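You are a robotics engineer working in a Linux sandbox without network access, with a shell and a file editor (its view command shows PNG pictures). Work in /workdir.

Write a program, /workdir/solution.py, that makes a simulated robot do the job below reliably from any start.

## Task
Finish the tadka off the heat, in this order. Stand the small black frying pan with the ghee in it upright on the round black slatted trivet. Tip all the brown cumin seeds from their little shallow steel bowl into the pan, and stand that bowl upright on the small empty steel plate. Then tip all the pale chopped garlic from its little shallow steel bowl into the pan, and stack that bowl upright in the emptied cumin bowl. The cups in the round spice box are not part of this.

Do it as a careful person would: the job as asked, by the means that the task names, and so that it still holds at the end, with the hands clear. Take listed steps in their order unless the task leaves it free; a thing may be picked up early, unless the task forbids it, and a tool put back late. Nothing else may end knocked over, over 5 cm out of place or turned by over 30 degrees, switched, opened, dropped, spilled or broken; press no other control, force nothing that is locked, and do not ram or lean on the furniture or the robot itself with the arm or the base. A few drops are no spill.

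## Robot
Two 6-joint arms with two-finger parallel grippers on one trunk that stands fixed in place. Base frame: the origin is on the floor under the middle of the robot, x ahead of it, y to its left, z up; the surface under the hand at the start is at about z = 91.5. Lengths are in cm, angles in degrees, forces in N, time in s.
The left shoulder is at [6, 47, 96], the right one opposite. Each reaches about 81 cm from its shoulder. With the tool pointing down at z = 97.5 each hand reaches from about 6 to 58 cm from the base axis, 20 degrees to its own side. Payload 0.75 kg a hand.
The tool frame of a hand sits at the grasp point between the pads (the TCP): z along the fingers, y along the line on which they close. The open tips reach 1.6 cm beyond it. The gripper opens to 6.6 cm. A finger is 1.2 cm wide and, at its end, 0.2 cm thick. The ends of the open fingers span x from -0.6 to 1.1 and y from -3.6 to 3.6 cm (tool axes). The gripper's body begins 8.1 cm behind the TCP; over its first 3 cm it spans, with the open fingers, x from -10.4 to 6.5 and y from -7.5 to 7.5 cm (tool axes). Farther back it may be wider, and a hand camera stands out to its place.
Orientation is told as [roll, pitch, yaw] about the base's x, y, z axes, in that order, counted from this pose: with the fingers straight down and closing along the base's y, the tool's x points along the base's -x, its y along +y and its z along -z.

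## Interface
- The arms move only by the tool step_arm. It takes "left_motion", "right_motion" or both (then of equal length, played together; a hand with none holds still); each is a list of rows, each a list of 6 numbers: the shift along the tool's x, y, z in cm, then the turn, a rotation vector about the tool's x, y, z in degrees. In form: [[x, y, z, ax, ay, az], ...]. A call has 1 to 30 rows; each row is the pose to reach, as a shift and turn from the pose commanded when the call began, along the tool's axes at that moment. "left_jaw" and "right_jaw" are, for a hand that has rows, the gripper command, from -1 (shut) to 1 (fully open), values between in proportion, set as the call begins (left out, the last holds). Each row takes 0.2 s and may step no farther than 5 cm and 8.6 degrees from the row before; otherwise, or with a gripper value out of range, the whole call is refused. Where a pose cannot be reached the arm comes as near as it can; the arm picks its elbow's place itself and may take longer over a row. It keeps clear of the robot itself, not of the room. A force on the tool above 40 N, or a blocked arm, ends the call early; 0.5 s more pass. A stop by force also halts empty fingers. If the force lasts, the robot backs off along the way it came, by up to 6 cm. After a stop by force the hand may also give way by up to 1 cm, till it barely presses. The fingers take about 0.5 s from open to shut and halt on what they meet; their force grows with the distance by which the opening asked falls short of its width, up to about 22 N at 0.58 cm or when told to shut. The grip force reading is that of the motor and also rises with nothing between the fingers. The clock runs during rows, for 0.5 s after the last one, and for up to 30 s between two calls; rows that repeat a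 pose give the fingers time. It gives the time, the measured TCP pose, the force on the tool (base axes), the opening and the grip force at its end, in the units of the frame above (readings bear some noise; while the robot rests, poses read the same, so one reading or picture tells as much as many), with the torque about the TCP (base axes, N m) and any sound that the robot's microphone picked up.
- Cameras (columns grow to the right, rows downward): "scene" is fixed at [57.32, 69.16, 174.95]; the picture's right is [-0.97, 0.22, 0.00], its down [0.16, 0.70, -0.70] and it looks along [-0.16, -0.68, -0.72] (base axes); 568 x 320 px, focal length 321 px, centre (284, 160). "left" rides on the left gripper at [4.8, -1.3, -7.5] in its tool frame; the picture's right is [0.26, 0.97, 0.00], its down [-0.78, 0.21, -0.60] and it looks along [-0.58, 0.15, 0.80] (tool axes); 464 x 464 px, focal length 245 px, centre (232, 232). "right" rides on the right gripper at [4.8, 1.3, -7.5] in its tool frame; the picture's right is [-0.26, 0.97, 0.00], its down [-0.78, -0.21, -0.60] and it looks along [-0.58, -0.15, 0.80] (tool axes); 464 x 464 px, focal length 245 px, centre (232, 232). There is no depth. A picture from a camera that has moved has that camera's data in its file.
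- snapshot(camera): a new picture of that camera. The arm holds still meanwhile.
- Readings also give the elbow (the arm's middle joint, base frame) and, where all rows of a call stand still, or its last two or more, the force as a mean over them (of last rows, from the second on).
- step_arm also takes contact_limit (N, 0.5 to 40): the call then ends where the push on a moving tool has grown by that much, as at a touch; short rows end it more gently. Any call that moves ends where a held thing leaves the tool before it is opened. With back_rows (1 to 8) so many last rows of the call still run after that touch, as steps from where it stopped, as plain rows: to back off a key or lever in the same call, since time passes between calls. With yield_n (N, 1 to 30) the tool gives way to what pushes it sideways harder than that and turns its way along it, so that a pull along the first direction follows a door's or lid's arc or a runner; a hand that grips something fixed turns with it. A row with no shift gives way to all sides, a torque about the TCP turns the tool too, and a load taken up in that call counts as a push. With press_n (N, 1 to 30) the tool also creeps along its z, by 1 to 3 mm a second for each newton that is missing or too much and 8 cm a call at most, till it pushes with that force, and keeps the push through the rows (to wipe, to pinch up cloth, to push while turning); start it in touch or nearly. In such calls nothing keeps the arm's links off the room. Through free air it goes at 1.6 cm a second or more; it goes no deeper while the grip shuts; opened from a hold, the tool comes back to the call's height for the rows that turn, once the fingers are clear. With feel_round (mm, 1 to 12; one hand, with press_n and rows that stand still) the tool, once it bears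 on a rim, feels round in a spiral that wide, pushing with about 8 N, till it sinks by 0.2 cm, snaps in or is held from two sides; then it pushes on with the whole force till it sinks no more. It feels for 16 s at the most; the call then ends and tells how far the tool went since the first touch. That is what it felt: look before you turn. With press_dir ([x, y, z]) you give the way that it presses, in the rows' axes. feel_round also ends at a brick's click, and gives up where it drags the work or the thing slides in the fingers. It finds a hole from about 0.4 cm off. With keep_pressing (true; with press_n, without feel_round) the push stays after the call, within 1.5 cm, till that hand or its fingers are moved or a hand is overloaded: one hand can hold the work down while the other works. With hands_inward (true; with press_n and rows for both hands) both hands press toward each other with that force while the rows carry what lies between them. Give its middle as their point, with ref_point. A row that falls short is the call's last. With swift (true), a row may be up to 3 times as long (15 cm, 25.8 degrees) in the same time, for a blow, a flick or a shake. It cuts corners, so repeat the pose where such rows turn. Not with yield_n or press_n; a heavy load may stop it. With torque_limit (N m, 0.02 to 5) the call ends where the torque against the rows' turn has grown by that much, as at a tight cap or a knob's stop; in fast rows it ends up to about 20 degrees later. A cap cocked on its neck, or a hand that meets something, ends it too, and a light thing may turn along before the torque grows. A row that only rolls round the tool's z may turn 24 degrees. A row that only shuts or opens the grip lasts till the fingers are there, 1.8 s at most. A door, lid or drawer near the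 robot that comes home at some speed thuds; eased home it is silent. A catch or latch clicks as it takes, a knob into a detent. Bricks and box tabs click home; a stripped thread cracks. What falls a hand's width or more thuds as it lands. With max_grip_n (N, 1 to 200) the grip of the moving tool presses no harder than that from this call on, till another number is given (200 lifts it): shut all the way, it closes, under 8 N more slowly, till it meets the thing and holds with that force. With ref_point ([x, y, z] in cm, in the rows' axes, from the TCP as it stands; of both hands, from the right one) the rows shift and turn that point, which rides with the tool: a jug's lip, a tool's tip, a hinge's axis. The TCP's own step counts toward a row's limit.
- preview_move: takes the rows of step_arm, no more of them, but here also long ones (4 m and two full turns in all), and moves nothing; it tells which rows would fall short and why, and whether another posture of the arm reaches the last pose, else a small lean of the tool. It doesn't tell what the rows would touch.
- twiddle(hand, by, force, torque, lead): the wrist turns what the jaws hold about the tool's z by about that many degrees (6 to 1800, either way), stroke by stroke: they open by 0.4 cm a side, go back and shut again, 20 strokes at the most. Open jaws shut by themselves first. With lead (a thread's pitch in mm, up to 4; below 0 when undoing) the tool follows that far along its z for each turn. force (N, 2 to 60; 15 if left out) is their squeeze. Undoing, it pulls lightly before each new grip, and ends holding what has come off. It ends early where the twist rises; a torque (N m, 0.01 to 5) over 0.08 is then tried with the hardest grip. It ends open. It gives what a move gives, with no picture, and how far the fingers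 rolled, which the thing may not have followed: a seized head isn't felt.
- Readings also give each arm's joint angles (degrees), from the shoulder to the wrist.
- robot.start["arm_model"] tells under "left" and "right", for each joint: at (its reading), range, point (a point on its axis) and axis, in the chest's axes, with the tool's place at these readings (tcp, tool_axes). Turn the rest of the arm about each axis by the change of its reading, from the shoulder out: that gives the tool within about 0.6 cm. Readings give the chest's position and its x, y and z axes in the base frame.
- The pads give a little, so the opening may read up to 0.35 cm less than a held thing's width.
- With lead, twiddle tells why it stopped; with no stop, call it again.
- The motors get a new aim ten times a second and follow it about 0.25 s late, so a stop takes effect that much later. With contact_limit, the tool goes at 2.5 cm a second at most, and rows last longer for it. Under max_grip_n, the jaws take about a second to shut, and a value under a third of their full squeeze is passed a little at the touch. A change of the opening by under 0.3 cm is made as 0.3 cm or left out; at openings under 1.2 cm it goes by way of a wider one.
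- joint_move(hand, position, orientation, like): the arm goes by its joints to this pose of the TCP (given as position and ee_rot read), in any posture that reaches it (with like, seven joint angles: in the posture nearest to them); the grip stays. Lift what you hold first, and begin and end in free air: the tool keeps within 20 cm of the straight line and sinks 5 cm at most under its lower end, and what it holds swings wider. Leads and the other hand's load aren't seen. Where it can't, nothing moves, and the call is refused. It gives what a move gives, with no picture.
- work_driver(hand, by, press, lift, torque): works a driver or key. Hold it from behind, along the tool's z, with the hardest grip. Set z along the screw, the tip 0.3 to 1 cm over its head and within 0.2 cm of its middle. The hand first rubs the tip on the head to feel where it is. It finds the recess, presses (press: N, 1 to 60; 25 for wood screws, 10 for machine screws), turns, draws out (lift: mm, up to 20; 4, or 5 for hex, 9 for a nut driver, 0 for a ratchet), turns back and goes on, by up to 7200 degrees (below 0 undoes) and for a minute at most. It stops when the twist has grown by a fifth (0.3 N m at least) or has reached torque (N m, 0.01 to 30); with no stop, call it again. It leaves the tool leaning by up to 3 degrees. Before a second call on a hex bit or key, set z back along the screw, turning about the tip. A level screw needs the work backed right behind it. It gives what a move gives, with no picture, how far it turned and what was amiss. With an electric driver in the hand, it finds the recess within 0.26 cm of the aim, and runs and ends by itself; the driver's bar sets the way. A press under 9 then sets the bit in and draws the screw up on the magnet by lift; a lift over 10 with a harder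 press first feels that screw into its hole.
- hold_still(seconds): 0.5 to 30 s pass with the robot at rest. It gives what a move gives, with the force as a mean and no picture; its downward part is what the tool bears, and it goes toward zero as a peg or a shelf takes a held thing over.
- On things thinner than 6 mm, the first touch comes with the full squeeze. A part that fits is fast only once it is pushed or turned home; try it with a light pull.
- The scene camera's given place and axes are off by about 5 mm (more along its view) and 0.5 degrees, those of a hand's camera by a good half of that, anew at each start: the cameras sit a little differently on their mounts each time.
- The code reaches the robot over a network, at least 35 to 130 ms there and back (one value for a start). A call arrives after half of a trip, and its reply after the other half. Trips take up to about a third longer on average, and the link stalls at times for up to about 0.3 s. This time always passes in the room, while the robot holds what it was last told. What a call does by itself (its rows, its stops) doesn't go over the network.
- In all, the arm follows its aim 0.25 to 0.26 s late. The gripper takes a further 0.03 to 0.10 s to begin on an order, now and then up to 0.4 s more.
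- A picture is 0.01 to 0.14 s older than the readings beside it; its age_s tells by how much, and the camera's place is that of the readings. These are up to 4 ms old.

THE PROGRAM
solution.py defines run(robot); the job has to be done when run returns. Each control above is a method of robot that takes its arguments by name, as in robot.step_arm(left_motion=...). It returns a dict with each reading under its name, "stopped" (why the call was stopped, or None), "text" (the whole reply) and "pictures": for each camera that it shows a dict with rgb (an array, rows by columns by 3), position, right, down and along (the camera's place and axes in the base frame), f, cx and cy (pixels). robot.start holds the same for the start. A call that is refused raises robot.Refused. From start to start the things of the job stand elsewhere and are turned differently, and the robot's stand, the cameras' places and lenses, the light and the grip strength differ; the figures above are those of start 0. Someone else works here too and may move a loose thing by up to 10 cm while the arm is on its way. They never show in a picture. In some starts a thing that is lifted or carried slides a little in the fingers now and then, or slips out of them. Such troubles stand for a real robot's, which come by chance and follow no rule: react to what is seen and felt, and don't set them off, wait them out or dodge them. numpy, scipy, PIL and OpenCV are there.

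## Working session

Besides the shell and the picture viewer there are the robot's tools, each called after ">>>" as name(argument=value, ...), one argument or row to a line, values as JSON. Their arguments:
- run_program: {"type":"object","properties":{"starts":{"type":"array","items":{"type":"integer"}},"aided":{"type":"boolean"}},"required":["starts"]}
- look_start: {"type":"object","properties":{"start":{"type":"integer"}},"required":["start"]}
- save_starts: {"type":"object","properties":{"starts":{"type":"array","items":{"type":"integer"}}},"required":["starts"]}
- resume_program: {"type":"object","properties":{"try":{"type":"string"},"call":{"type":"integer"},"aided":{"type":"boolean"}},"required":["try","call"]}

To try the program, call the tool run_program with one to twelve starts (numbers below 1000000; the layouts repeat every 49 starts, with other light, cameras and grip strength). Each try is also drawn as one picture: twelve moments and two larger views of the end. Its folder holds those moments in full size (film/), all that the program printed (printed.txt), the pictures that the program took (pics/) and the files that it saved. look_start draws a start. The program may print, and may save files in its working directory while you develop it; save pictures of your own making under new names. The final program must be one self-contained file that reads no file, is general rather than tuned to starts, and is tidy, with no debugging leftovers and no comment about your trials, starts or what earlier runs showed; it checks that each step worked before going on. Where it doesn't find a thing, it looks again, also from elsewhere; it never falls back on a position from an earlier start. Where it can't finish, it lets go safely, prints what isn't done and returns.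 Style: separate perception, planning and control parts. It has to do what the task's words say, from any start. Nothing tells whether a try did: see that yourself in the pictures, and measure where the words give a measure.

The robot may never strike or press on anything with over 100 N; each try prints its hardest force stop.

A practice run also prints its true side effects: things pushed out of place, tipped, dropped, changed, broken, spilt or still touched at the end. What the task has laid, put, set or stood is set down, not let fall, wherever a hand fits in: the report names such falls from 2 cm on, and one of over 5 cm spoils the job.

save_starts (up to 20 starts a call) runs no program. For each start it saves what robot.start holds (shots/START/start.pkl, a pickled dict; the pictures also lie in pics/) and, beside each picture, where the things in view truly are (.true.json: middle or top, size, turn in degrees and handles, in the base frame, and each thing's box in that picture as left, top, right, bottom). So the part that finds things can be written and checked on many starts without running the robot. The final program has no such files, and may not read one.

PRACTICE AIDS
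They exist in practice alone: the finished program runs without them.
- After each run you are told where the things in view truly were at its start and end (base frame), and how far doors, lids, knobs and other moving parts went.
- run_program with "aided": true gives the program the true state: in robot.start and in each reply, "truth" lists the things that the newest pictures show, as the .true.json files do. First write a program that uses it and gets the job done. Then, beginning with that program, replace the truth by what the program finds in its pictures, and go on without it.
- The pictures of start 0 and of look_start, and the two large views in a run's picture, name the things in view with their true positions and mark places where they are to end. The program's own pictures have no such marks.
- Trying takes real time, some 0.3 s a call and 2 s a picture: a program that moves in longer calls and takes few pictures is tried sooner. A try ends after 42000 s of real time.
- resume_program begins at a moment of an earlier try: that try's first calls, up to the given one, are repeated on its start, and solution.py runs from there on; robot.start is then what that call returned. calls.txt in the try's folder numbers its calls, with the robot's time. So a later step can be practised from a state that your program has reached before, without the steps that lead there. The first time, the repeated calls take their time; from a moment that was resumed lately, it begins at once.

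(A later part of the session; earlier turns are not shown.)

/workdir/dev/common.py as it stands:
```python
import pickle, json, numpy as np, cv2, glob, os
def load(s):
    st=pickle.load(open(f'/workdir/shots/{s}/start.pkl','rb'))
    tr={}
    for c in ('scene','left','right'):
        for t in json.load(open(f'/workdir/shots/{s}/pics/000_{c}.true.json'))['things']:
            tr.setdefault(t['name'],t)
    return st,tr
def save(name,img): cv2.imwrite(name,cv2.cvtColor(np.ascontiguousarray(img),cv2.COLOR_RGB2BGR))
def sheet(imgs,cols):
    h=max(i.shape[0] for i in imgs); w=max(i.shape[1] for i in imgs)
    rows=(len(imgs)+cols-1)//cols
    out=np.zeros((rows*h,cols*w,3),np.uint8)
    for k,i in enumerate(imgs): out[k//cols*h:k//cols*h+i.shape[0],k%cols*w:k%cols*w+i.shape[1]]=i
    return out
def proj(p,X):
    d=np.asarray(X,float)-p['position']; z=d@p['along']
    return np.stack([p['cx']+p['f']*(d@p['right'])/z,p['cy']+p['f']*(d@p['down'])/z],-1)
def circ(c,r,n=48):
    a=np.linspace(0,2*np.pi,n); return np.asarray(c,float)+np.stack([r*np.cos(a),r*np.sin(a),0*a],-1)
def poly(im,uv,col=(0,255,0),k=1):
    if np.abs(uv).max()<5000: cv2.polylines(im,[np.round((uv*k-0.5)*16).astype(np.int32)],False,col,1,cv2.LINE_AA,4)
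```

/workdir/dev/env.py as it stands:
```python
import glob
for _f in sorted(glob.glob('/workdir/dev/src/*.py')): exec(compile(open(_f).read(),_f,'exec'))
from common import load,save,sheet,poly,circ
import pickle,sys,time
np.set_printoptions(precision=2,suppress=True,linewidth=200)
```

```bash
cd /workdir/dev; cat src/50_job*
```

```text
# ----------------------------------------------------------------------------
# Control: the job
# ----------------------------------------------------------------------------

WORKABLE = 0.8  # the least merit of a plan that is chosen freely
UNWORKABLE = -0.5
RIM_OPENING = 2.4
HANDLE_OPENING = 5.0
LOOK_HEIGHTS = 14.0, 9.5, 5.0
THINGS = PAN, TRIVET, PLATE, CUMIN, GARLIC
SUPPORT = {PAN: TRIVET, CUMIN: PLATE, GARLIC: CUMIN}
BASE = {PAN: TRIVET, CUMIN: PLATE, GARLIC: PLATE}
OFF_CENTRE = {PAN: 2.5, CUMIN: 3.0, GARLIC: 0.8}  # how far from the middle of its support a thing may stand
HELD_GAP = {PAN: (0.9, 2.5), CUMIN: (0.1, 0.9), GARLIC: (0.1, 0.9)}
DEEP_PINCH = 0.38  # the least gap where the fingertips reach the curve of a bowl's wall
MOST_LEAN = 10.0
LAST_TILT = {CUMIN: 122.0, GARLIC: 140.0}


@dataclass
class Load:
    """A thing in a hand."""

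    arm: Arm
    kind: Kind
    grip: np.ndarray  # the tool's pose in the thing's frame
    source: np.ndarray  # the pose that it was taken from
    sense: int = 0

    @property
    def pose(self):
        return self.arm.pose @ inv(self.grip)


class Cook:
    def __init__(self, robot):
        self.robot = robot
        self.arms = [Arm(robot, "left"), Arm(robot, "right")]
        self.holds = list(itertools.product(self.arms, (1, -1)))
        self.layout, self.lost = {}, set(THINGS)
        self.emptied, self.placed = set(), set()
        self.load, self.press_depth = None, 0.0
        self.scene_bias, self.scene_places = np.zeros(3), {}

    # Looking

    def appearance(self, kind):
        return EMPTY_BOWL if kind in self.emptied else kind

    def others(self, kind):
        """Where the things stand that this one could be taken for."""
        gone = (kind, *self.lost, *([self.load.kind] if self.load else []))
        places = [origin(pose) for other, pose in self.layout.items()
                  if other not in gone and abs(other.radius - kind.radius) < 1.0]
        return [place for place in places if kind in self.lost or apart(place, origin(self.layout[kind])) > 3.5]

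    def overview(self):
        return View(self.robot.snapshot(camera="scene")["pictures"]["scene"], shift(-self.scene_bias))

    def viewpoints(self):
        """Views of the work area from ever more places, each with the arm that took it, if one did."""
        self.park()
        yield self.overview(), None
        for arm in self.arms:
            arm.travel(arm.kin.home + [60.0 * np.sign(arm.kin.shoulder[1]), 0, 0, 0, 0, 0])
        yield self.overview(), None
        for y, arm in itertools.product((26.0, 0.0), self.arms):
            self.park(but=arm)
            arm.travel(arm.kin.inverse(hover(arm.kin, [33.0, y * np.sign(arm.kin.shoulder[1]), COUNTER + 24.0])))
            yield arm.view(), arm

    def survey(self):
        """Finds the things whose place is not known."""
        views = self.viewpoints()
        while self.lost:
            view, arm = next(views, (None, None))
            if view is None:
                raise Setback("not found: " + ", ".join(kind.name for kind in self.lost))
            for kind in [kind for kind in THINGS if kind in self.lost]:
                pose = search(view, self.appearance(kind), self.others(kind))
                if pose is None:
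                    continue
                self.layout[kind] = stand(at_height(origin(pose), kind.top), yaw_of(pose))
                self.lost.remove(kind)
                if arm:
                    self.look_over(arm, kind)
                else:
                    self.scene_places[kind] = origin(pose) + self.scene_bias
        if HOB not in self.layout:
            self.layout[HOB] = shift(at_height(origin(self.layout[PAN]) - BURNER, HOB.top))
            self.scene_places[HOB] = origin(self.layout[HOB])
        self.placed = set(filter(self.on_support, self.placed))

    def learn_scene_bias(self, kind):
        """Shifts what only the scene camera has seen by its error on a thing that a hand has now seen."""
        if kind in self.scene_places:
            change = (self.scene_places.pop(kind) - origin(self.layout[kind]) - self.scene_bias) * [1, 1, 0]
            if norm(change) < 4.0:
                change *= 0.4 if self.scene_bias.any() else 0.8
                self.scene_bias = self.scene_bias + change
                for other in self.scene_places:
                    self.layout[other] = shift(-change) @ self.layout[other]

    def measure_grip(self, view):
        load = self.load
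        pose = find_in_grip(view, load.kind, load.arm.pose, load.pose)
        if pose is not None:
            load.grip = inv(pose) @ load.arm.pose

    def view_past_load(self):
        """A view from the hand that holds something, which is measured anew and then left out of it."""
        view = self.load.arm.view()
        self.measure_grip(view)
        view.hide_thing(self.load.kind, self.load.pose)
        return view

    def spot(self, view, kind):
        """A thing's pose as a hand's view shows it, at or near its last known place."""
        pose = find(view, self.appearance(kind), self.layout[kind], [[2.5, 2.5, 3.2], [12.0, 12.0, 2.5]],
                    self.others(kind), handle=kind is PAN and not self.load)
        if pose is None:
            self.lost.add(kind)
            raise Setback(f"the {kind.name} is not where it was")
        return pose

    def locate(self, arm, kind, seen):
        """Notes where a thing is, with what stands on it, and returns how far that is from where it was thought.

        Its height is known, so the height at which it is seen corrects that of the hand.
        """
        change = origin(seen) - origin(self.layout[kind])
        arm.kin.height_error = np.clip(arm.kin.height_error + change[2], -3.5, 3.5)
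        change[2] = 0.0
        self.layout[kind] = stand(origin(self.layout[kind]) + change, yaw_of(seen))
        for rider in self.placed:
            if BASE[rider] is kind:
                self.layout[rider] = shift(change) @ self.layout[rider]
        return norm(change)

    def sight(self, arm, view, kind):
        return self.locate(arm, kind, self.spot(view, kind))

    def sight_on_base(self, arm, view, kind):
        """Like `sight`, for a thing on the trivet or the plate, which tells its height better than it does itself."""
        before, seen = origin(self.layout[kind]), self.spot(view, kind)
        view.hide_thing(kind, seen)
        base = self.spot(view, BASE[kind])
        place = view.on_level(origin(seen), before[2] + origin(base)[2] - origin(self.layout[BASE[kind]])[2])
        self.locate(arm, BASE[kind], base)
        self.layout[kind] = stand(at_height(place, before[2]), yaw_of(seen))
        return apart(place, before)

    def descend(self, arm, kind, tool_pose, heights):
        """Comes down over a thing in stages and returns a sighting of it from each, or None if it is not there."""
        sightings = []
        for height in heights:
            goal = drawn_back(tool_pose(), height) if kind is PAN else rise(height) @ tool_pose()
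            goal = arm.kin.within_reach(goal)
            angles = arm.kin.inverse(goal)
            if apart(origin(goal), origin(arm.pose)) > 8.0 or np.abs(angles - arm.kin.inverse(arm.pose)).max() > 90.0:
                arm.travel(angles)
            arm.settle(goal, 0.5)
            if self.sight(arm, arm.view(), kind) > 4.0:
                return None
            sightings.append((arm.reading, apply(inv(arm.pose), origin(self.layout[kind]))))
        return sightings

    def inspect(self, arm, kind, tool_pose, heights):
        """Finds a thing from close by, and learns the errors of the hand's pose from the sightings.

        `tool_pose` gives, from the layout as it then is, the pose that the heights count from.
        """
        self.park(but=arm)
        if arm.gap < FULL_GAP - 0.3:
            arm.jaws(FULL_GAP)
        for tolerance in (0.2, 0.25, 0.35, 0.5, 0.5):
            sightings = self.descend(arm, kind, tool_pose, heights)
            if sightings:
                change, disagreement = hand_error(arm.kin, sightings)
                if disagreement < tolerance and norm(rotation_vector(arm.kin.skew @ change)) < 11.0:
                    break
        else:
            raise Setback(f"the {kind.name} does not stay in one place")
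        arm.kin.skew = arm.kin.skew @ change
        self.locate(arm, kind, stand(apply(arm.pose, sightings[-1][1]), yaw_of(self.layout[kind])))
        self.learn_scene_bias(kind)

    def look_over(self, arm, kind):
        self.inspect(arm, kind, lambda: hover(arm.kin, origin(self.layout[kind])), (17.0, 12.0, 7.0))

    def close_in(self, kind, look_pose, sight):
        """Brings the load beside a thing and looks past it, until two looks agree on where the thing is.

        `look_pose` gives the load's pose, from the layout as it then is, for a first and for a later look.
        """
        for looks in range(5):
            self.carry(look_pose(looks == 0))
            if sight(self.load.arm, self.view_past_load(), kind) < 0.9 and looks > 0:
                return self.learn_scene_bias(kind)
        raise Setback(f"the {kind.name} does not stay in one place")

    def aim_at(self, kind, spreads):
        """Looks at a thing from right over it, where the load may hide too much. Tells whether it is in its place."""
        seen = find(self.view_past_load(), kind, self.layout[kind], spreads)
        return seen is not None and self.locate(self.load.arm, kind, seen) < 2.0

    def confirm_placed(self, arm, kind, tool_pose):
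        """Looks whether a thing that has been set down stands where it belongs."""
        arm.jaws(FULL_GAP)
        arm.move(arm.kin.within_reach(tool_pose))
        self.sight_on_base(arm, arm.view(), kind)
        self.check_support(kind)
        self.placed.add(kind)

    def confirm_stacked(self, arm, yaw):
        """Looks whether the garlic bowl rests in the cumin bowl, and how it leans. The plate ties the views."""
        self.placed.add(GARLIC)
        arm.jaws(FULL_GAP)
        views = []
        for pose in plan_stack_views(arm.kin, yaw, self.layout):
            arm.move(pose, 2.5)
            view = arm.view()
            view.position += origin(self.layout[PLATE]) - origin(self.spot(view, PLATE))
            views.append(view)
        seen = find_stacked(views, self.layout[CUMIN])
        if seen is None:
            self.placed.remove(GARLIC)
            self.lost.add(GARLIC)
            raise Setback("the garlic bowl does not rest in the cumin bowl")
        self.layout[GARLIC] = seen
        self.layout[CUMIN] = shift(at_height(apply(seen, -0.5 * Z), origin(self.layout[CUMIN])[2]))

    def check_support(self, kind):
        if not self.on_support(kind):
            self.placed.discard(kind)
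            raise Setback(f"the {kind.name} does not stand on the middle of the {SUPPORT[kind].name}")

    def on_support(self, kind):
        return apart(origin(self.layout[kind]), origin(self.layout[SUPPORT[kind]])) < OFF_CENTRE[kind]

    # Holding and letting go

    def park(self, but=None):
        for arm in self.arms:
            if arm is not but:
                arm.travel(arm.kin.home)

    def check_load(self):
        """Raises if the hand has lost what it held."""
        load = self.load
        least, most = HELD_GAP[load.kind]
        if not least < load.arm.gap < most:
            self.load = None
            self.layout[load.kind] = stand(at_height(origin(load.pose), load.kind.top), yaw_of(load.pose))
            raise Setback(f"the {load.kind.name} is not in the hand")

    def carry(self, goal):
        """Takes the load to a pose in free air."""
        load = self.load
        if load.kind is PAN:
            path = line(load.pose, goal, 1.5, 3.0) @ load.grip
        else:
            path = plan_carry(load.arm.kin, load.grip, load.pose, goal, self.layout, load.kind)
        load.arm.follow(path)
        self.check_load()
        load.arm.settle(goal @ load.grip, 0.3)

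    def set_down(self, pose, support=None):
        """Lowers the load until it bears, lets go and lifts the hand away."""
        load, arm = self.load, self.load.arm
        arm.lower(pose @ load.grip, 0.35 if load.kind is PAN else 0.2 if support is CUMIN else 2.5)
        self.check_load()
        self.layout[load.kind] = stand(at_height(origin(load.pose), origin(pose)[2]), yaw_of(pose))
        arm.jaws(HANDLE_OPENING if load.kind is PAN else RIM_OPENING)
        self.load = None
        arm.lift(5.0, 0.7)

    def recover(self):
        """Puts back whatever is still held, and gets the hands free."""
        if self.load:
            self.check_load()
            self.carry(rise(PAN_LIFT if self.load.kind is PAN else 3.0) @ self.load.source)
            self.set_down(self.load.source)
        for arm in self.arms:
            if arm.gap < 2.2:
                arm.jaws(arm.gap + 2.0)

    def let_go(self):
        """The last resort where a thing cannot be put back: sets it down on whatever is under it."""
        if self.load:
            place, kind = origin(self.load.pose), self.load.kind
            cylinders = obstacles(self.layout, kind)
            floor = cylinders[apart(cylinders, place) < cylinders[:, 3] + kind.radius, 2].max(initial=COUNTER)
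            self.set_down(stand(at_height(place, floor + kind.height), yaw_of(self.load.pose)))

    # The pan

    def room_left(self, yaw):
        """The merit of fetching and tipping the bowls when the handle on the trivet points that way."""
        layout = {**self.layout, PAN: pan_on_trivet(self.layout, yaw)}
        merits = [max(self.pick_merits(bowl, layout).values()) for bowl in (CUMIN, GARLIC)]
        return min(*merits, max(self.pour(hold, GARLIC, layout).merit for hold in self.holds))

    def handle_arm(self):
        return min(self.arms, key=lambda arm: apart(arm.kin.shoulder, apply(self.layout[PAN], handle_point(19.0))))

    def straddle(self, arm, pose):
        """Brings the open jaws down astride the handle."""
        arm.jaws(HANDLE_OPENING)
        arm.settle(arm.kin.within_reach(drawn_back(pose, 4.0)), 0.3)
        for _ in range(2):
            arm.move(pose, 0.7)
            if origin(arm.pose)[2] < origin(pose)[2] + 1.2:
                return arm.settle(pose, 0.2, 0.7)
        raise Setback("a finger has come down on the pan's handle")

    def swing(self, arm, yaw):
        """Turns the standing pan by its handle."""
        path = plan_swing(arm.kin, self.layout[PAN], yaw).poses
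        try:
            self.straddle(arm, path[0])
            arm.jaws(3.4)
            arm.follow(path)
            self.layout[PAN] = arm.pose @ inv(swing_grip())
        finally:
            arm.jaws(HANDLE_OPENING)
            arm.move(arm.kin.within_reach(drawn_back(arm.pose, 6.0)), 1.0)

    def clear_handle(self):
        """Turns the pan on the trivet if its handle then leaves more room."""
        arm, now = self.handle_arm(), yaw_of(self.layout[PAN])

        def merit(yaw):
            return min(self.room_left(yaw), plan_swing(arm.kin, self.layout[PAN], yaw).merit) - abs(yaw - now) / 40

        yaw = max(now + np.arange(-60.0, 61.0, 10.0), key=merit)
        if yaw != now:
            self.inspect(arm, PAN, lambda: plan_swing(arm.kin, self.layout[PAN], yaw).poses[0], LOOK_HEIGHTS)
            self.swing(arm, yaw)

    def take_pan(self, arm, room_left):
        """Grips the handle, after swinging it into reach if need be. Returns its heading on the trivet."""

        def plan():
            start, goal = plan_pan(arm.kin, self.layout, room_left).poses
            if abs(wrap(yaw_of(start) - yaw_of(self.layout[PAN]))) < 1.0:
                return start @ handle_grip(), None, yaw_of(goal)
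            return plan_swing(arm.kin, self.layout[PAN], yaw_of(start)).poses[0], yaw_of(start), yaw_of(goal)

        for _ in range(4):
            self.inspect(arm, PAN, lambda: plan()[0], LOOK_HEIGHTS)
            first, swing_to, yaw = plan()
            if swing_to is None:
                self.straddle(arm, first)
                arm.jaws(0.0)
                self.load = Load(arm, PAN, handle_grip(), self.layout[PAN])
                self.check_load()
                return yaw
            self.swing(arm, swing_to)
        raise Setback("the pan's handle is out of reach")

    def move_pan(self):
        arm, trivet = self.handle_arm(), origin(self.layout[TRIVET])
        if apart(origin(self.layout[PAN]), trivet) > TRIVET.radius + PAN.radius:
            self.look_over(arm, TRIVET)
        yaws = heading(arm.kin.shoulder - trivet) + np.arange(-100.0, 101.0, 10.0)
        yaw = self.take_pan(arm, {yaw: self.room_left(yaw) for yaw in yaws})
        lifted = rise(PAN_LIFT) @ self.layout[PAN]
        self.carry(lifted)
        self.measure_grip(arm.view())
        self.carry(lifted)
        for aside in (0.0, 4.5, -4.5, 0.0):
            self.carry(rise(PAN_LIFT) @ pan_on_trivet(self.layout, yaw) @ shift(aside * Y))
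            if self.aim_at(TRIVET, [[2.0, 2.0, 1.3], [12.0, 12.0, 1.3]]):
                break
        else:
            raise Setback("the trivet does not show under the pan")
        self.set_down(pan_on_trivet(self.layout, yaw))
        self.confirm_placed(arm, PAN, rise(11.0) @ self.layout[PAN] @ handle_grip(6.0))

    # The bowls

    def stance(self, hold, place, bowl, layout=None):
        arm, sense = hold
        return plan_stance(arm.kin, arm.bowl_grip, sense, place, layout or self.layout, bowl)

    def pick_merits(self, bowl, layout):
        return {hold: self.stance(hold, origin(layout[bowl]), bowl, layout).merit for hold in self.holds}

    def pour(self, hold, bowl, layout=None, further=0.0):
        arm, sense = hold
        grip = self.load.grip if self.load else arm.bowl_grip
        return plan_pour(arm.kin, grip, sense, layout or self.layout, bowl, LAST_TILT[bowl] + further)

    def final_stance(self, hold, bowl):
        return self.stance(hold, origin(self.layout[SUPPORT[bowl]]) + RIM_OVER[SUPPORT[bowl]] * Z, bowl)

    def beside(self, kind, next_pose, far):
        load = self.load
        target = stand(origin(self.layout[kind]), yaw_of(next_pose))
        return plan_look(load.arm.kin, load.grip, target, 7.0 if far else 5.5, self.layout, load.kind).poses

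    def pinch(self, arm, shallow):
        """Shuts the fingers on a bowl's wall, and corrects their depth by the gap.

        A deep pinch holds better, but in stacking its outer fingertip would catch on the lower bowl.
        """
        arm.jaws(0.0)
        for _ in range(2 if shallow else 1):
            if (arm.gap < DEEP_PINCH) != shallow:
                arm.jaws(RIM_OPENING)
                arm.settle(rise(0.25 if shallow else -0.3) @ arm.pose, 0.1, 0.2)
                arm.jaws(0.0)

    def take(self, hold, bowl):
        arm, sense = hold

        def stance():
            plan = self.stance(hold, origin(self.layout[bowl]), bowl)
            if plan.merit < UNWORKABLE:
                raise Setback(f"the {bowl.name} is out of the {arm.side} hand's reach")
            return plan.poses

        self.inspect(arm, bowl, lambda: stance() @ shift(-2.5 * X) @ arm.bowl_grip, (14.0, 9.0, 4.2))
        pose = stance()
        arm.jaws(RIM_OPENING)
        arm.settle(rise(3.5) @ pose @ arm.bowl_grip, 0.2, 1.0)
        arm.settle(pose @ arm.bowl_grip, 0.12, 0.6)
        self.pinch(arm, shallow=bowl is GARLIC and self.final_stance(hold, bowl).merit > 0)
        self.load = Load(arm, bowl, arm.bowl_grip, pose, sense)
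        self.check_load()
        arm.lift(2.2, 0.6)
        self.check_load()
        self.measure_grip(arm.view())

    def relay_options(self, bowl, givers, takers, view=None):
        """Ways to pass a bowl from hand to hand by the counter: their worth, the place and the two holds.

        `givers` and `takers` map holds to the merit of what they have to do before and after.
        """
        places, room = relay_places([arm.kin for arm in self.arms], self.layout, bowl)
        worth = np.minimum(room, 3.5) - 0.02 * apart(places, origin(self.layout[TRIVET]))
        if view:
            worth += bare_counter(view, places - bowl.height * Z, bowl.radius + 0.5)
        for index in np.argsort(-worth)[:150]:
            merits = {hold: self.stance(hold, places[index], bowl).merit for hold in {*givers, *takers}}
            giver, taker = (max(group, key=lambda h: min(group[h], merits[h])) for group in (givers, takers))
            merit = min(givers[giver], merits[giver], merits[taker], takers[taker])
            if merit > 0:
                yield merit + worth[index], places[index], giver, taker

    def plan_relay(self, bowl, givers, takers):
        options = list(self.relay_options(bowl, givers, takers, self.overview()))
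        if not options:
            raise Setback(f"no place to pass the {bowl.name} on")
        return max(options, key=lambda option: option[0])[1:]

    def pour_merit(self, hold, bowl):
        """The merit of tipping a bowl in that hold, less the trouble of passing it on afterwards."""
        merit = self.pour(hold, bowl).merit
        finals = {other: self.final_stance(other, bowl).merit for other in self.holds}
        if merit < 0 or finals[hold] >= WORKABLE:
            return merit
        relay = max((option[0] for option in self.relay_options(bowl, {hold: GOOD_ENOUGH}, finals)), default=0.0)
        return merit - 0.4 - 0.3 * max(4.5 - relay, 0.0)

    def fetch(self, bowl, use):
        """Gets a bowl into a hand that can do with it what `use` rates, by way of the counter if need be."""
        if self.load:
            givers = {(self.load.arm, self.load.sense): GOOD_ENOUGH}
        else:
            if max(self.pick_merits(bowl, self.layout).values()) < UNWORKABLE:
                self.clear_handle()
            self.park()
            givers = self.pick_merits(bowl, self.layout)
        uses = {hold: use(hold) for hold in self.holds}
        hold = max(givers, key=lambda h: min(givers[h], uses[h]))
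        if min(givers[hold], uses[hold]) < min(WORKABLE, max(uses.values()), max(givers.values())):
            place, giver, hold = self.plan_relay(bowl, givers, uses)
            if not self.load:
                self.take(giver, bowl)
            pose = self.stance(giver, place, bowl).poses
            self.carry(rise(3.0) @ pose)
            self.measure_grip(giver[0].view())
            self.set_down(pose)
        if not self.load:
            self.take(hold, bowl)
        return self.load.arm, self.load.sense

    def tip(self, bowl):
        hold = self.fetch(bowl, lambda h: self.pour_merit(h, bowl))
        load, arm = self.load, self.load.arm
        self.close_in(PAN, lambda first: self.beside(PAN, self.pour(hold, bowl).poses[0], first), self.sight)
        if not self.on_support(PAN):
            self.sight_on_base(arm, self.view_past_load(), PAN)
            self.check_support(PAN)
        for further in (0.0, 10.0, 20.0):
            poses = self.pour(hold, bowl, further=further).poses
            self.carry(poses[0])
            arm.follow(through(poses, 2.0, 5.0) @ load.grip)
            arm.wait(1.6)
            self.check_load()
            arm.follow(through(poses[::-1], 2.0, 7.0) @ load.grip)
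            self.check_load()
            view = arm.view()
            if not holds_food(view, load.pose):
                self.emptied.add(bowl)
                return self.measure_grip(view)
        raise Setback(f"the {bowl.name} does not come empty")

    def put(self, bowl):
        if bowl is GARLIC and not self.load and apart(origin(self.layout[bowl]), origin(self.layout[CUMIN])) < 4.0:
            return self.find_slipped_in()
        hold = self.fetch(bowl, lambda h: self.final_stance(h, bowl).merit)
        arm, support = hold[0], SUPPORT[bowl]
        self.close_in(support, lambda first: self.beside(support, self.final_stance(hold, bowl).poses, first),
                      self.sight if support is PLATE else self.sight_on_base)
        if support is CUMIN:
            self.check_support(CUMIN)
        self.carry(rise(2.6) @ self.final_stance(hold, bowl).poses)
        self.aim_at(PLATE, [[1.0, 1.0, 0.6]])
        pose = self.final_stance(hold, bowl).poses
        self.set_down(pose, support)
        if support is PLATE:
            self.confirm_placed(arm, bowl, rise(6.5) @ pose @ shift(-2.5 * X) @ arm.bowl_grip)
        else:
            self.confirm_stacked(arm, yaw_of(pose))

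    def find_slipped_in(self):
        """Looks after the garlic bowl where it has left the hand over the cumin bowl: a new grip would lift both."""
        hold = max(self.holds, key=lambda h: self.final_stance(h, GARLIC).merit)
        yaw = yaw_of(self.final_stance(hold, GARLIC).poses)
        hold[0].travel(hold[0].kin.inverse(plan_stack_views(hold[0].kin, yaw, self.layout)[0]))
        self.confirm_stacked(hold[0], yaw)

    def press_level(self):
        """Presses the high side of the stacked bowl down. The lean that is left tells how deep to go next time."""
        low_side = direction(heading(self.layout[GARLIC][:3, 2]))
        arm = max(self.arms, key=lambda a: plan_press(a.kin, self.layout).merit)
        self.inspect(arm, PLATE, lambda: plan_press(arm.kin, self.layout).poses, LOOK_HEIGHTS)
        plan = plan_press(arm.kin, self.layout)
        if plan.merit < UNWORKABLE:
            raise Setback("the high side of the garlic bowl is out of reach")
        arm.jaws(0.0)
        arm.lower(plan.poses, self.press_depth)
        arm.lift(5.0, 0.7)
        self.confirm_stacked(arm, heading(plan.poses[:3, 2]))
        self.press_depth += np.clip(GARLIC.radius * self.layout[GARLIC][:3, 2] @ low_side, -0.3, 0.3)

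    # The whole job

    def steps_left(self):
        """The name and action of each step that is not done, and how often it may be tried."""
        level = GARLIC not in self.placed or lean_of(self.layout[GARLIC]) < MOST_LEAN
        steps = [(not self.lost, "find the things", self.survey, 4),
                 (PAN in self.placed, "stand the pan on the trivet", self.move_pan, 5),
                 (CUMIN in self.emptied, "tip the cumin into the pan", lambda: self.tip(CUMIN), 5),
                 (CUMIN in self.placed, "stand the cumin bowl on the plate", lambda: self.put(CUMIN), 5),
                 (GARLIC in self.emptied, "tip the garlic into the pan", lambda: self.tip(GARLIC), 5),
                 (GARLIC in self.placed, "stack the garlic bowl in the cumin bowl", lambda: self.put(GARLIC), 5),
                 (level, "set the stacked bowl level", self.press_level, 3)]
        return [step for done, *step in steps if not done]


def succeeds(action):
    try:
        action()
    except (Setback, ValueError) as setback:
        print("Setback:", setback)
        return False
    return True


def run(robot):
    cook, tries = Cook(robot), Counter()
    while cook.steps_left():
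        name, action, most_tries = cook.steps_left()[0]
        tries[name] += 1
        if tries[name] > most_tries:
            break
        if not succeeds(action):
            if not any(map(succeeds, (cook.recover, cook.recover, cook.let_go))):
                break
    if not cook.load:
        succeeds(cook.park)
    for name, *_ in cook.steps_left():
        print("Not done:", name)
```

```bash
cd /workdir/dev; cat src/20_vision*; cat mock.py; cat t3.py; cat build.sh; cat sub.py
```

```text
# ----------------------------------------------------------------------------
# Perception
# ----------------------------------------------------------------------------

HEIGHT_COST = 0.02  # what a match loses where the thing would stand 1 cm too high or too low


def blurred(image, width):
    return cv2.GaussianBlur(image, (0, 0), width)


class View:
    """A picture with its camera, whose given pose is put right by `correction`."""

    def __init__(self, picture, correction=np.eye(4)):
        self.rgb = np.asarray(picture["rgb"], np.float32)
        self.axes = np.array([picture["right"], picture["down"], picture["along"]]) @ correction[:3, :3].T
        self.position = apply(correction, picture["position"])
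        self.focal, self.centre = picture["f"], np.array([picture["cx"], picture["cy"]]) - 0.5
        self.hidden = np.zeros(self.rgb.shape[:2], np.uint8)
        tones = np.dstack([blurred(self.rgb.mean(-1), 0.8), 3 * blurred(self.rgb[..., 0] - self.rgb[..., 2], 1.3)])
        gx, gy = (cv2.Sobel(tones, -1, *order, scale=0.125) for order in ((1, 0), (0, 1)))
        energy = (gx * gx + gy * gy).sum(-1)
        doubled_angle = np.stack([(gx * gx - gy * gy).sum(-1), 2 * (gx * gy).sum(-1)], -1)
        self.edges = doubled_angle / (np.sqrt(energy * blurred(energy, 4.0)) + 6.0)[..., None]

    def project(self, points):
        local = (points - self.position) @ self.axes.T
        return self.centre + self.focal * local[..., :2] / np.maximum(local[..., 2:], 0.5)

    def on_level(self, point, height):
        """The point at that height which shows where this one does."""
        ray = point - self.position
        return point + ray * (height - point[2]) / ray[2]

    def resolution(self, point):
        """Pixels per cm at that point."""
        return self.focal / max(norm(point - self.position), 5.0)

    def hide(self, points):
        """Leaves out the part of the picture that a solid with these corners covers."""
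        cover = np.zeros_like(self.hidden)
        cv2.fillConvexPoly(cover, cv2.convexHull(self.project(points).round().astype(np.int32)), 1)
        self.hidden |= cv2.dilate(cover, np.ones((9, 9), np.uint8))

    def hide_fingers(self, tool, gap):
        for part, side in itertools.product(FINGER_PARTS, (1, -1)):
            self.hide(apply(tool, (part + gap / 2 * Y) * [1, side, 1]))

    def hide_thing(self, kind, pose):
        self.hide(apply(pose, np.vstack([circle(kind.radius + 0.15), circle(0.85 * kind.radius, -kind.height)])))
        if kind is PAN:
            self.hide(apply(pose, grid(handle_point(13.0), [7.0, 1.3, 0.8], [2, 2, 2])))

    def sample(self, image, pixels):
        flat = pixels.reshape(-1, 2).astype(np.float32)
        table = np.pad(flat, ((0, -len(flat) % 1024), (0, 0))).reshape(-1, 1024, 2)
        values = cv2.remap(image, table, None, cv2.INTER_LINEAR, borderMode=cv2.BORDER_REPLICATE)
        values = values.reshape((-1,) + image.shape[2:])[:len(flat)]
        return values.reshape(pixels.shape[:-1] + image.shape[2:])

    def shows(self, pixels):
        inside = ((pixels >= 1) & (pixels <= np.array(self.rgb.shape[1::-1]) - 2)).all(-1)
        return inside & (self.sample(self.hidden, pixels) == 0)

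    def tones(self, points, grain=0.08):
        """Log brightness and log of red over blue at the points, NaN where they do not show."""
        width = max(0.6, grain * self.resolution(points.reshape(-1, 3).mean(0)))
        pixels = self.project(points)
        logs = np.log(self.sample(blurred(self.rgb, width), pixels) + 10.0)
        tones = np.stack([logs.mean(-1), logs[..., 0] - logs[..., 2]], -1)
        return np.where(self.shows(pixels)[..., None], tones, np.nan)

    def match(self, outline, poses, blur=0.7):
        """How well the outline follows edges at each pose: 0 by chance, 1 or more where it lies on them."""
        starts, ends = (self.project(apply(poses, outline[:, end])) for end in (0, 1))
        pixels, (u, v) = (starts + ends) / 2, np.moveaxis(ends - starts, -1, 0)
        edges = self.sample(blurred(self.edges, max(blur, 0.7)), pixels)
        agreement = (edges[..., 0] * (v * v - u * u) - edges[..., 1] * 2 * u * v) / (u * u + v * v + 1e-9)
        seen = self.shows(pixels)
        return (agreement * seen).sum(-1) / np.maximum(seen.sum(-1), 0.35 * len(outline))


def fit(view, outline, pose_of, half_widths, counts, blur, rounds=3, cost=0.0):
    """The best pose of an outline, and its match: a grid search over parameters, then on finer grids.

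    `pose_of` turns rows of parameters into poses; `cost` is what the match loses at a half width.
    """
    half_widths, counts = np.asarray(half_widths, float), np.asarray(counts)
    candidates, steps = grid(0.0, half_widths, counts), 2 * half_widths / np.maximum(counts - 1, 2)
    finer = np.where(half_widths > 0, 5, 1)
    for _ in range(rounds + 1):
        matches = view.match(outline, pose_of(candidates), blur)
        best = np.argmax(matches - ((candidates / np.maximum(half_widths, 1e-6)) ** 2 * cost).sum(1))
        chosen, candidates = candidates[best], grid(candidates[best], steps, finer)
        steps, blur = steps / 2, blur / 2
    return pose_of(chosen[None])[0], matches[best]


def quartiles(samples):
    """The quartiles of each row's samples; NaN where under a tenth of them are known."""
    known = np.isfinite(samples[..., 0]).sum(1)
    ranks = (np.outer([0.25, 0.5, 0.75], known)).astype(int)
    values = np.sort(samples, axis=1)[np.arange(len(samples)), ranks]
    return np.where((known > samples.shape[1] / 10)[:, None], values, np.nan)


def disc(radius, height=0.0):
    return np.vstack([circle(radius * share, height, n) for share, n in ((0.2, 4), (0.45, 8), (0.7, 12), (1.0, 16))])


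def unlikeness(view, kind, places, counter=None):
    """How much the colours at each place speak against that kind of thing standing there.

    Given the counter's tones, the thing must also show as a whole and have bare counter round it.
    """
    if kind is PAN and counter is None:
        return unlike_pan_rim(view, shift(places))
    border = view.tones(places[:, None] + circle(kind.radius + 1.2 + kind.height / 2, -0.7 * kind.height))
    inside = quartiles(view.tones(places[:, None] + disc(0.75 * kind.radius, -0.3 * kind.height)))
    around = quartiles(border)
    shades, warmth = inside[1, :, 0] - around[1:, :, 0], inside[2, :, 1] - around[1, :, 1]
    faults = [2 * np.abs(shades - np.clip(shades, *kind.shade)).min(0),
              5 * np.abs(warmth - np.clip(warmth, *kind.warmth))]
    if counter is not None:
        faults.append(3 * np.maximum(np.isnan(border[..., 0]).mean(1) - 0.3, 0))
        if kind is not PAN:
            faults += [np.maximum(around[2, :, 0] - around[0, :, 0] - 0.3, 0) / 2,
                       np.maximum(np.abs(around[1] - counter) - [0.25, 0.06], 0) @ [2, 5]]
    return np.nansum(faults, 0)


def unlike_pan_rim(view, poses):
    """From close by the ghee may not show, but the pan's rim does: a bright band round a dark wall."""
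    wall, *band = (view.tones(apply(poses, circle(PAN.radius + out)), 0.03) for out in (-0.65, 0.0, 0.17, 0.35))
    contrast = np.nan_to_num(quartiles(np.max(band, 0) - wall)[2, :, 0])
    return 2 * np.maximum(1.15 - contrast, 0.0)


def counter_tones(view):
    """The bare counter's tones, as the commonest ones before the robot."""
    tones = view.tones(grid([40.0, 0.0, COUNTER], [12, 45, 0], [13, 46, 1]))
    return quartiles(tones[None])[1, 0]


def with_handle(view, pose):
    """The pan's pose, turned the way that its handle points, and the match of rim and handle."""
    poses = stand(origin(pose), np.arange(0.0, 360.0, 3.0))
    middle = np.array([handle_point(radius) for radius in np.arange(8.0, 18.0)])
    brightness = quartiles(view.tones(apply(poses, middle)))[2, :, 0]
    paleness = np.nan_to_num(brightness - np.log(view.rgb.mean() + 10.0), nan=0.0)
    blur = 0.25 * view.resolution(origin(pose))
    pose = poses[np.argmax(view.match(HANDLE, poses, blur) - np.maximum(paleness, -0.5))]
    pose, _ = fit(view, np.concatenate([PAN.outline, HANDLE]), lambda p: pose @ stand(p[:, :3], p[:, 3]),
                  [0.4, 0.4, 0.6, 5.0], [5, 5, 5, 7], blur / 2)
    return pose, min(view.match(PAN.outline, pose[None])[0], view.match(HANDLE, pose[None])[0] + 0.3)


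def candidates(view, kind, middle, spread, avoid, counter):
    """The few places within `spread` of `middle` where a coarse search makes the thing most likely."""
    resolution = view.resolution(middle)
    step = float(np.clip(3.0 / resolution, 0.3, 0.8))
    steps = [step, step, min(step * view.focal / resolution / kind.radius, 0.9)]
    counts = np.ceil(2 * np.asarray(spread) / steps).astype(int) + 1
    places = grid(middle, spread, counts)
    matches = np.concatenate([view.match(kind.outline[::2], shift(part), 0.55 * step * resolution)
                              for part in np.array_split(places, len(places) // 4000 + 1)])
    matches -= HEIGHT_COST * (places[:, 2] - middle[2]) ** 2
    peaks = matches == maximum_filter(matches.reshape(counts), (5, 5, 3)).ravel()
    for other in avoid:
        peaks &= apart(places, other) > 4.0
    peaks = np.flatnonzero(peaks)[np.argsort(-matches[peaks])[:80]]
    if len(peaks) == 0:
        return []
    promise = matches[peaks] - unlikeness(view, kind, places[peaks], counter) / 2
    return places[peaks[np.argsort(-promise)[:4]]]


def find(view, kind, expected, spreads, avoid=(), counter=None, handle=False):
    """The thing's pose near the expected one, or None.

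    Each of `spreads` bounds a search along x, y and z; a later one is tried only while there is doubt.
    With `handle`, that must show too, and tells how the thing is turned.
    """
    middle, found, best_score = origin(expected), None, 0.0
    for spread in spreads:
        for place in candidates(view, kind, middle, spread, avoid, counter):
            axes = np.array([X, Y, view.on_level(place, place[2] + 1.0) - place])
            pose, score = fit(view, kind.outline, lambda p: shift(place - middle + p @ axes) @ expected,
                              [0.8, 0.8, min(spread[2], 0.6)], [13, 13, 7 if spread[2] else 1],
                              0.08 * view.resolution(middle))
            if handle:
                pose, score = with_handle(view, pose)
            score -= unlikeness(view, kind, origin(pose)[None], counter)[0]
            height_cost = HEIGHT_COST * (origin(pose)[2] - middle[2]) ** 2
            if score > 0.6 and score - height_cost > best_score:
                found, best_score = pose, score - height_cost
        if best_score > 1.0:
            break
        best_score += 0.2
    return found


def search(view, kind, avoid):
    """The pose of a thing that may stand anywhere in the work area, or None."""
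    return find(view, kind, shift(at_height(WORK_AREA[0], kind.top)), [[*WORK_AREA[1], 0.0]], avoid,
                counter_tones(view), handle=kind is PAN)


def find_in_grip(view, kind, tool, expected):
    """The pose of a held thing, which may have slid or swung between the pads, or None.

    A bowl's rim tells little about its tilt, so that is only changed where no shift fits.
    """
    pads = tool @ shift(FINGERTIP * [1, 1, 0.4])
    pads = stand(origin(pads), heading(pads[:3, 1]) - 90.0)

    def attempt(half_widths, counts, tilt_cost, swing=0.0):
        def pose_of(p):
            return pads @ shift(p[:, :3]) @ turn(p[:, 3:] @ [X, Y] + swing * Y) @ inv(pads) @ expected

        return fit(view, kind.outline, pose_of, half_widths, counts, 3.0, cost=np.r_[0.05, 0.05, 0.12, tilt_cost])

    if kind is PAN:
        attempts = [attempt([0.9, 0.3, 1.5, 2.0, 2.0], [9, 5, 13, 3, 3], [0.05, 0.0], swing)
                    for swing in range(-16, 17, 4)]
        pose, match = max(attempts, key=lambda pair: pair[1])
        return pose if match > 1.2 else None
    for tilts, counts in (([0.0, 0.0], [13, 9, 9, 1, 1]), ([12.0, 24.0], [9, 3, 7, 5, 7])):
        pose, match = attempt([1.2, 0.7, 1.0, *tilts], counts, [0.1, 0.1])
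        if match > 0.9:
            return pose
    return None


class Views(list):
    """Several views, in which an outline is matched at once."""

    def match(self, outline, poses, blur):
        return np.mean([view.match(outline, poses, blur) for view in self], 0)


def find_stacked(views, lower):
    """The pose of the bowl that rests, perhaps leaning, in the bowl near that pose; None if there is no second bowl."""
    middle, views = rise(RIM_OVER[CUMIN] - GARLIC.height / 2) @ lower, Views(views)

    def attempt(tilt):
        def pose_of(p):
            return shift(p[:, :3]) @ middle @ turn((tilt + p[:, 3:]) @ [X, Y]) @ rise(GARLIC.height / 2)

        pose, match = fit(views, GARLIC.outline, pose_of, [1.4, 1.4, 0.4, 4.0, 4.0], [15, 15, 3, 1, 1], 2.0,
                          cost=np.array([0.05, 0.05, 0.05, 0.0, 0.0]))
        return pose, match - (lean_of(pose) / 120) ** 2

    pose, match = max(map(attempt, grid(0.0, [24.0, 24.0], [5, 5])), key=lambda pair: pair[1])
    _, alone = fit(views, EMPTY_BOWL.outline, lambda p: shift(p) @ lower, [1.4, 1.4, 0.4], [15, 15, 3], 2.0)
    return pose if match > alone - 0.03 else None


def holds_food(view, bowl):
    """Whether the floor of the bowl at that pose looks grainy rather than smooth."""
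    floor = grid(0.0, [2.2, 2.2, 0.0], [25, 25, 1])
    floor = apply(bowl, floor[norm(floor, axis=1) < 2.2] - 1.9 * Z)
    grain = np.abs(view.tones(floor, 0.03) - view.tones(floor, 0.15))
    return quartiles(grain[None])[2, 0, 0] > 0.055


def hand_error(kin, sightings):
    """The turn that makes sightings of one thing agree, and by how much they still disagree.

    Each is the tool's pose as read, and the thing's place in the tool's frame.
    """
    readings, places = map(np.array, zip(*sightings))
    tools = kin.actual(readings)
    seen = origin(tools @ shift(places))
    effects = np.radians(tools[:, :3, :3] @ np.cross(np.eye(3), places[:, None]))
    misses, effects = seen - seen.mean(0), effects - effects.mean(0)
    trust = 1 / np.array([0.08, 0.08, 0.4])
    rows = np.vstack([*(effects * trust[:, None]), np.eye(3) / 4.0])
    wanted = np.r_[(misses * trust).ravel(), -0.4 * rotation_vector(kin.skew) / 4.0]
    change = np.linalg.lstsq(rows, wanted, rcond=None)[0]
    return turn(change), apart(misses, effects @ change).max()


def mount_error(picture, tool, gap):
    """The shift that puts a hand camera where it truly sits on the tool, as the open fingers tell it."""
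    pose, match = fit(View(picture), mirrored(FINGER_EDGES + gap / 2 * Y), lambda p: tool @ shift(p),
                      [0.7] * 3, [11] * 3, 2.5)
    return inv(pose) @ tool if match > 0.8 else np.eye(4)


def bare_counter(view, places, radius):
    """Whether nothing but counter shows round each place."""
    tones = view.tones(places[:, None] + np.vstack([disc(0.8 * radius), circle(radius, 0, 24)]), 0.2)
    middle = quartiles(tones)[1]
    even = (np.abs(tones - middle[:, None]) < [0.17, 0.05]).all((1, 2))
    return even & (np.abs(middle - counter_tones(view)) < [0.2, 0.05]).all(1)


# mock.py FROM TO [seed-of-troubles] [v]: dry run of the whole program on a kinematic stand-in (no real vision, no physics)
import glob,sys,io,contextlib,traceback
for _f in sorted(glob.glob('/workdir/dev/src/*.py')): exec(compile(open(_f).read(),_f,'exec'))
from common import load
np.set_printoptions(precision=1,suppress=True,linewidth=200)
TN={'small frying pan':PAN,'trivet':TRIVET,'chilli plate':PLATE,'cumin bowl':CUMIN,'garlic bowl':GARLIC}
RV=View; real_search=search
class View(RV):
    def __init__(s,p,c=np.eye(4)):
        s.scene=p['rgb'].shape[1]>500
        if s.scene and 'v' not in W.cache: W.cache['v']=RV(p)
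        s.rgb=W.cache['v'].rgb if s.scene else np.zeros((464,464,3),np.float32)
        s.axes=np.array([p['right'],p['down'],p['along']])@c[:3,:3].T; s.position=apply(c,p['position']); s.c=c
        s.focal,s.centre=p['f'],np.array([p['cx'],p['cy']])-.5; s.hidden=np.zeros(s.rgb.shape[:2],np.uint8)
def mount_error(*a): return np.eye(4)
def find(view,kind,expected,spreads,avoid=(),counter=None,handle=False):
    ks=[k for k in (CUMIN,GARLIC) if k in W.empty and k is not W.held] if kind is EMPTY_BOWL else [kind] if kind not in W.empty else []
    for sp in spreads:
        for k in sorted(ks,key=lambda k:apart(origin(W.T[k]),origin(expected))):
            p=view.c@W.T[k]; d=np.abs(origin(p)-origin(expected))
            vis=view.shows(view.project(apply(p,circle(k.radius)))).mean()
            if (d<np.array(sp)+[.8,.8,.8]).all() and all(apart(origin(p),a)>4 for a in avoid):
                if vis>(.7 if counter is not None else .17 if k is TRIVET else .28):
                    if vis<.33 and k is not TRIVET: W.note('vis %s %.2f'%(k.name,vis))
                    return stand(origin(p)+W.rng.normal(0,[.03,.03,.1])+(W.bias if view.scene else 0),yaw_of(p if handle else expected))
                if counter is None: W.note('hidden %s %.2f'%(k.name,vis))
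def find_in_grip(view,kind,tool,expected):
    p=view.c@W.T[W.held] if W.held else None
    return None if p is None else p if kind is PAN else shift(origin(p)-origin(expected))@expected
def find_stacked(views,lower):
    for v in views:
        f=v.shows(v.project(apply(W.T[GARLIC],circle(3.06)))).mean()
        if f<.6: W.note('stack view %.2f'%f)
    W.looks+=1
    return shift(origin(W.T[GARLIC]))@turn(direction(W.rng.uniform(0,360)),20. if W.looks==1 and W.trouble else 3.) if apart(origin(W.T[GARLIC]),origin(W.T[CUMIN]))<1 else None
def holds_food(v,b): return W.held not in W.empty
class World:
    class Refused(Exception): pass
    def __init__(s,n,trouble):
        s.start,tr=load(n); s.rng=np.random.default_rng(n+1000*trouble); s.trouble=trouble; s.cache={}; s.T={}; s.looks=0
        for nm,k in TN.items():
            if nm not in tr: raise KeyError(nm)
            t=tr[nm]; s.T[k]=stand(at_height(np.array(t['centre'])-(6.65*direction(t['yaw']) if k is PAN else 0),k.top),t['yaw'])
        s.hob=origin(s.T[PAN]).copy(); s.bias=np.r_[s.rng.normal(0,.5,2),0]; s.held=None; s.empty=set(); s.t=0; s.notes=[]; s.shots=0; s.A={}
        for side in('left','right'):
            kin=Kinematics(s.start['arm_model'][side],np.array(s.start['chest position']))
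            r=shift(s.start[side+'_position'])@turn(Rotation.from_euler('xyz',s.start[side+'_ee_rot'],degrees=True).as_rotvec(degrees=True))@FINGERS_DOWN
            s.A[side]=dict(kin=kin,cmd=r,pose=r,q=kin.inverse(r),gap=6.59,first=r)
        s.movable=[THINGS[i] for i in s.rng.choice([1,2,3,4],2,replace=False)] if trouble else []
        s.slip=s.rng.integers(1,14) if trouble and s.rng.random()<.6 else -1
    def note(s,x):
        if x.split()[:2] not in [n.split()[1:3] for n in s.notes[-3:]]: s.notes.append('%.0f %s'%(s.t,x))
    def floor(s,k,p):
        f=COUNTER+(1.6 if k is PAN and apart(p,s.hob)<6 else 0)
        for o,h in((TRIVET,1.8),(PLATE,.4),(CUMIN,1.7),(PAN,0.)):
            if o is not k and apart(p,origin(s.T[o]))<o.radius: f=max(f,origin(s.T[o])[2]-o.height+h)
        return f+k.height
    def snapshot(s,camera):
        p=dict(s.start['pictures'][camera]); s.shots+=1
        if camera!='scene':
            d=s.A[camera]['pose']@inv(s.A[camera]['first']); p['position']=apply(d,p['position'])
            for a in('right','down','along'): p[a]=d[:3,:3]@p[a]
        return dict(pictures={camera:p})
    def step_arm(s,**k):
        side='left' if 'left_motion' in k else 'right'; A=s.A[side]; kin=A['kin']; rows=np.array(k[side+'_motion']); assert np.isfinite(rows).all() and 0<len(rows)<=30
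        P=shift(rows[:,:3])@turn(rows[:,3:]); D=inv(np.concatenate([[np.eye(4)],P[:-1]]))@P
        assert norm(origin(D),axis=1).max()<5 and norm(rotation_vector(D),axis=1).max()<8.6
        if side+'_jaw' in k:
            g=(k[side+'_jaw']+1)/2*FULL_GAP; assert 0<=g<=FULL_GAP+1e-9
            if s.held and s.by==side and g>2:
                p=origin(s.T[s.held]); f=s.floor(s.held,p)
                d=p-s.hob; rm=min([d[0]+41-2.5,np.hypot(max(-14.5-d[0],0),max(-17.5-d[1],0))-3.06]+[apart(p,origin(s.T[u]))-u.radius-3.06 for u in THINGS if u is not s.held])
                if f<93.8 and s.held is not PAN and rm<2 and apart(p,s.src)>1: s.notes.append('%.0f room %.1f'%(s.t,rm))
                if p[2]-f>.3: s.note('drop %s %.1f'%(s.held.name,p[2]-f))
                s.T[s.held]=stand(at_height(p,f),yaw_of(s.T[s.held])); s.held=None
            A['gap']=g; tip=apply(A['pose'],FINGERTIP)
            if g==0:
                for t in(GARLIC,CUMIN):
                    c=origin(s.T[t])
                    if not s.held and abs(apart(tip,c)-2.95)<1 and .4<c[2]-tip[2]<2: s.held,A['gap']=t,.3+max(c[2]-tip[2]-1,0)*.5
                l=apply(inv(s.T[PAN]),tip)
                if not s.held and 6.5<l[0]<14 and abs(l[1])<1.5 and l[2]<0: s.held,A['gap']=PAN,1.9
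                if s.held: s.src=origin(s.T[s.held]).copy(); s.by,s.grip=side,inv(A['pose'])@s.T[s.held]
        for c in A['cmd']@P:
            s.t+=.2; qc=kin.inverse(c)
            if kin.span<norm(kin.stretch(c)): s.note('reach '+side)
            if (qc<kin.low).any() or (qc>kin.high).any(): s.note('limit %s %s'%(side,qc))
            if np.abs(qc-A['q']).max()>60: s.note('jump %s %s'%(side,qc-A['q']))
            A['q']=np.clip(A['q'],qc-JOINT_LAG,qc+JOINT_LAG); A['pose']=kin.forward(A['q']); mine=s.held and s.by==side
            if mine:
                p=A['pose']@s.grip; up=max(s.floor(s.held,origin(p))-origin(p)[2],0) if lean_of(p)<15 else 0
                if up>2.8: s.note('bump %s %.1f'%(s.held.name,up))
                A['pose']=rise(up)@A['pose']; s.T[s.held]=A['pose']@s.grip
                if lean_of(p)>100:
                    if apart(origin(p),origin(s.T[PAN]))>4.5: s.note('SPILL')
                    s.empty.add(s.held)
            tip=apply(A['pose'],FINGERTIP); l=apply(inv(s.T[PAN]),tip)
            if not s.held and 2.5<A['gap']<4 and l[2]<0 and 7<norm(l[:2])<14 and abs(l[1])<3: s.T[PAN]=s.T[PAN]@turn(Z,heading(l)-np.clip(heading(l),-4,4))
            B=apply(A['pose'],HAND_BALLS[:,:3])
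            for t in THINGS:
                o=origin(s.T[t]); gap=np.hypot(np.maximum(apart(B,o)-t.radius,0),np.maximum(B[:,2]-o[2],0))-HAND_BALLS[:,3]
                if t is not s.held and gap.min()<0: s.note('touch %s %.1f'%(t.name,gap.min()))
                if t in s.movable and apart(tip,o)<22 and s.rng.random()<.3:
                    s.movable.remove(t)
                    for _ in range(30):
                        q=o+s.rng.uniform(4,10)*direction(s.rng.uniform(0,360))
                        if t is not s.held and q[0]>origin(s.T[TRIVET])[0]-3 and all(apart(q,origin(s.T[u]))>t.radius+u.radius+1 for u in THINGS if u is not t) and apart(q,s.hob+np.clip(q[1]-s.hob[1],5,45)*Y)>15+t.radius and not any(0<apart(o,origin(s.T[u]))<3 for u in THINGS):
                            s.T[t]=stand(q,yaw_of(s.T[t])); s.notes.append('%.0f (moved %s)'%(s.t,t.name)); break
        if s.held and s.held is not PAN and 1<origin(s.T[s.held])[2]-s.floor(s.held,origin(s.T[s.held]))<5 and apart(origin(s.T[s.held]),origin(s.T[PAN]))>10:
            s.slip-=1
            if s.slip==0:
                p=origin(s.T[s.held]); s.T[s.held]=stand(at_height(p,s.floor(s.held,p)),0); s.notes.append('%.0f (slip %s)'%(s.t,s.held.name)); s.held=None; s.A[s.by]['gap']=0
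        A['cmd']=c; s.t+=.6; out=dict(stopped=None)
        for sd,a in s.A.items():
            out.update({sd+'_position':origin(a['pose']),sd+'_ee_rot':Rotation.from_matrix((a['pose']@inv(FINGERS_DOWN))[:3,:3]).as_euler('xyz',degrees=True),sd+'_finger_gap':a['gap']})
        return out
for n in eval(sys.argv[1]):
    try: W=World(n,int(sys.argv[2]))
    except KeyError as e: print(n,'no truth',e); continue
    o=io.StringIO()
    with contextlib.redirect_stdout(o):
        try: run(W)
        except Exception: print(traceback.format_exc()[-500:])
    ok=len(W.empty)==2 and all(apart(origin(W.T[k]),origin(W.T[u]))<1.5 for k,u in SUPPORT.items())
    txt=list(dict.fromkeys(o.getvalue().replace('Setback: ','').replace('the ','').split('\n'))); txt=[x for x in txt if not x.startswith('Not')]+[x for x in txt if x.startswith('Not')][:1]
    print(n,'ok' if ok else 'FAIL','%.0fs'%W.t,'; '.join(W.notes)[:300],'|'.join(txt)[:400],flush=True)
from env import *
for n in range(40):
    st,tr=load(n); k=Kinematics(st['arm_model']['left'],np.array(st['chest position']))
    t=tr['small frying pan']; pan=stand(at_height(np.array(t['centre'])-6.65*direction(t['yaw']),PAN.top),t['yaw'])
    lay={PAN:pan,TRIVET:shift(at_height(tr['trivet']['centre'],TRIVET.top))}
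    yaws=heading(k.shoulder-origin(lay[TRIVET]))+np.arange(-100,101,10.)
    p=plan_pan(k,lay,{y:2.5 for y in yaws}); sw=wrap(yaw_of(p.poses[0])-yaw_of(pan))
    ps=plan_swing(k,pan,yaw_of(p.poses[0])) if abs(sw)>1 else None
    print(n,origin(pan)[:2].round(),'m%.1f sw%.0f'%(p.merit,sw),'' if ps is None else 'lean%.0f m%.1f'%(np.degrees(np.arcsin(ps.poses[0][2,1])),ps.merit),end=' | ' if n%2==0 else '\n')
#!/bin/bash
# build.sh [clean]: solution.py from src (with the dev hook unless clean)
cd /workdir/dev; if [ "$1" = clean ]; then cat src/*.py > ../solution.py; else cat src/*.py hook.py > ../solution.py; fi; python -m py_compile ../solution.py && rm -rf ../__pycache__
def sub(path,a,b):
    path='/workdir/dev/'+path
    s=open(path).read(); assert s.count(a)==1,(path,s.count(a),a); open(path,'w').write(s.replace(a,b))
def cut(path,a,b,new):
    path='/workdir/dev/'+path
    s=open(path).read(); i=s.index(a); j=s.index(b,i) if b else len(s); open(path,'w').write(s[:i]+new+s[j:])
```

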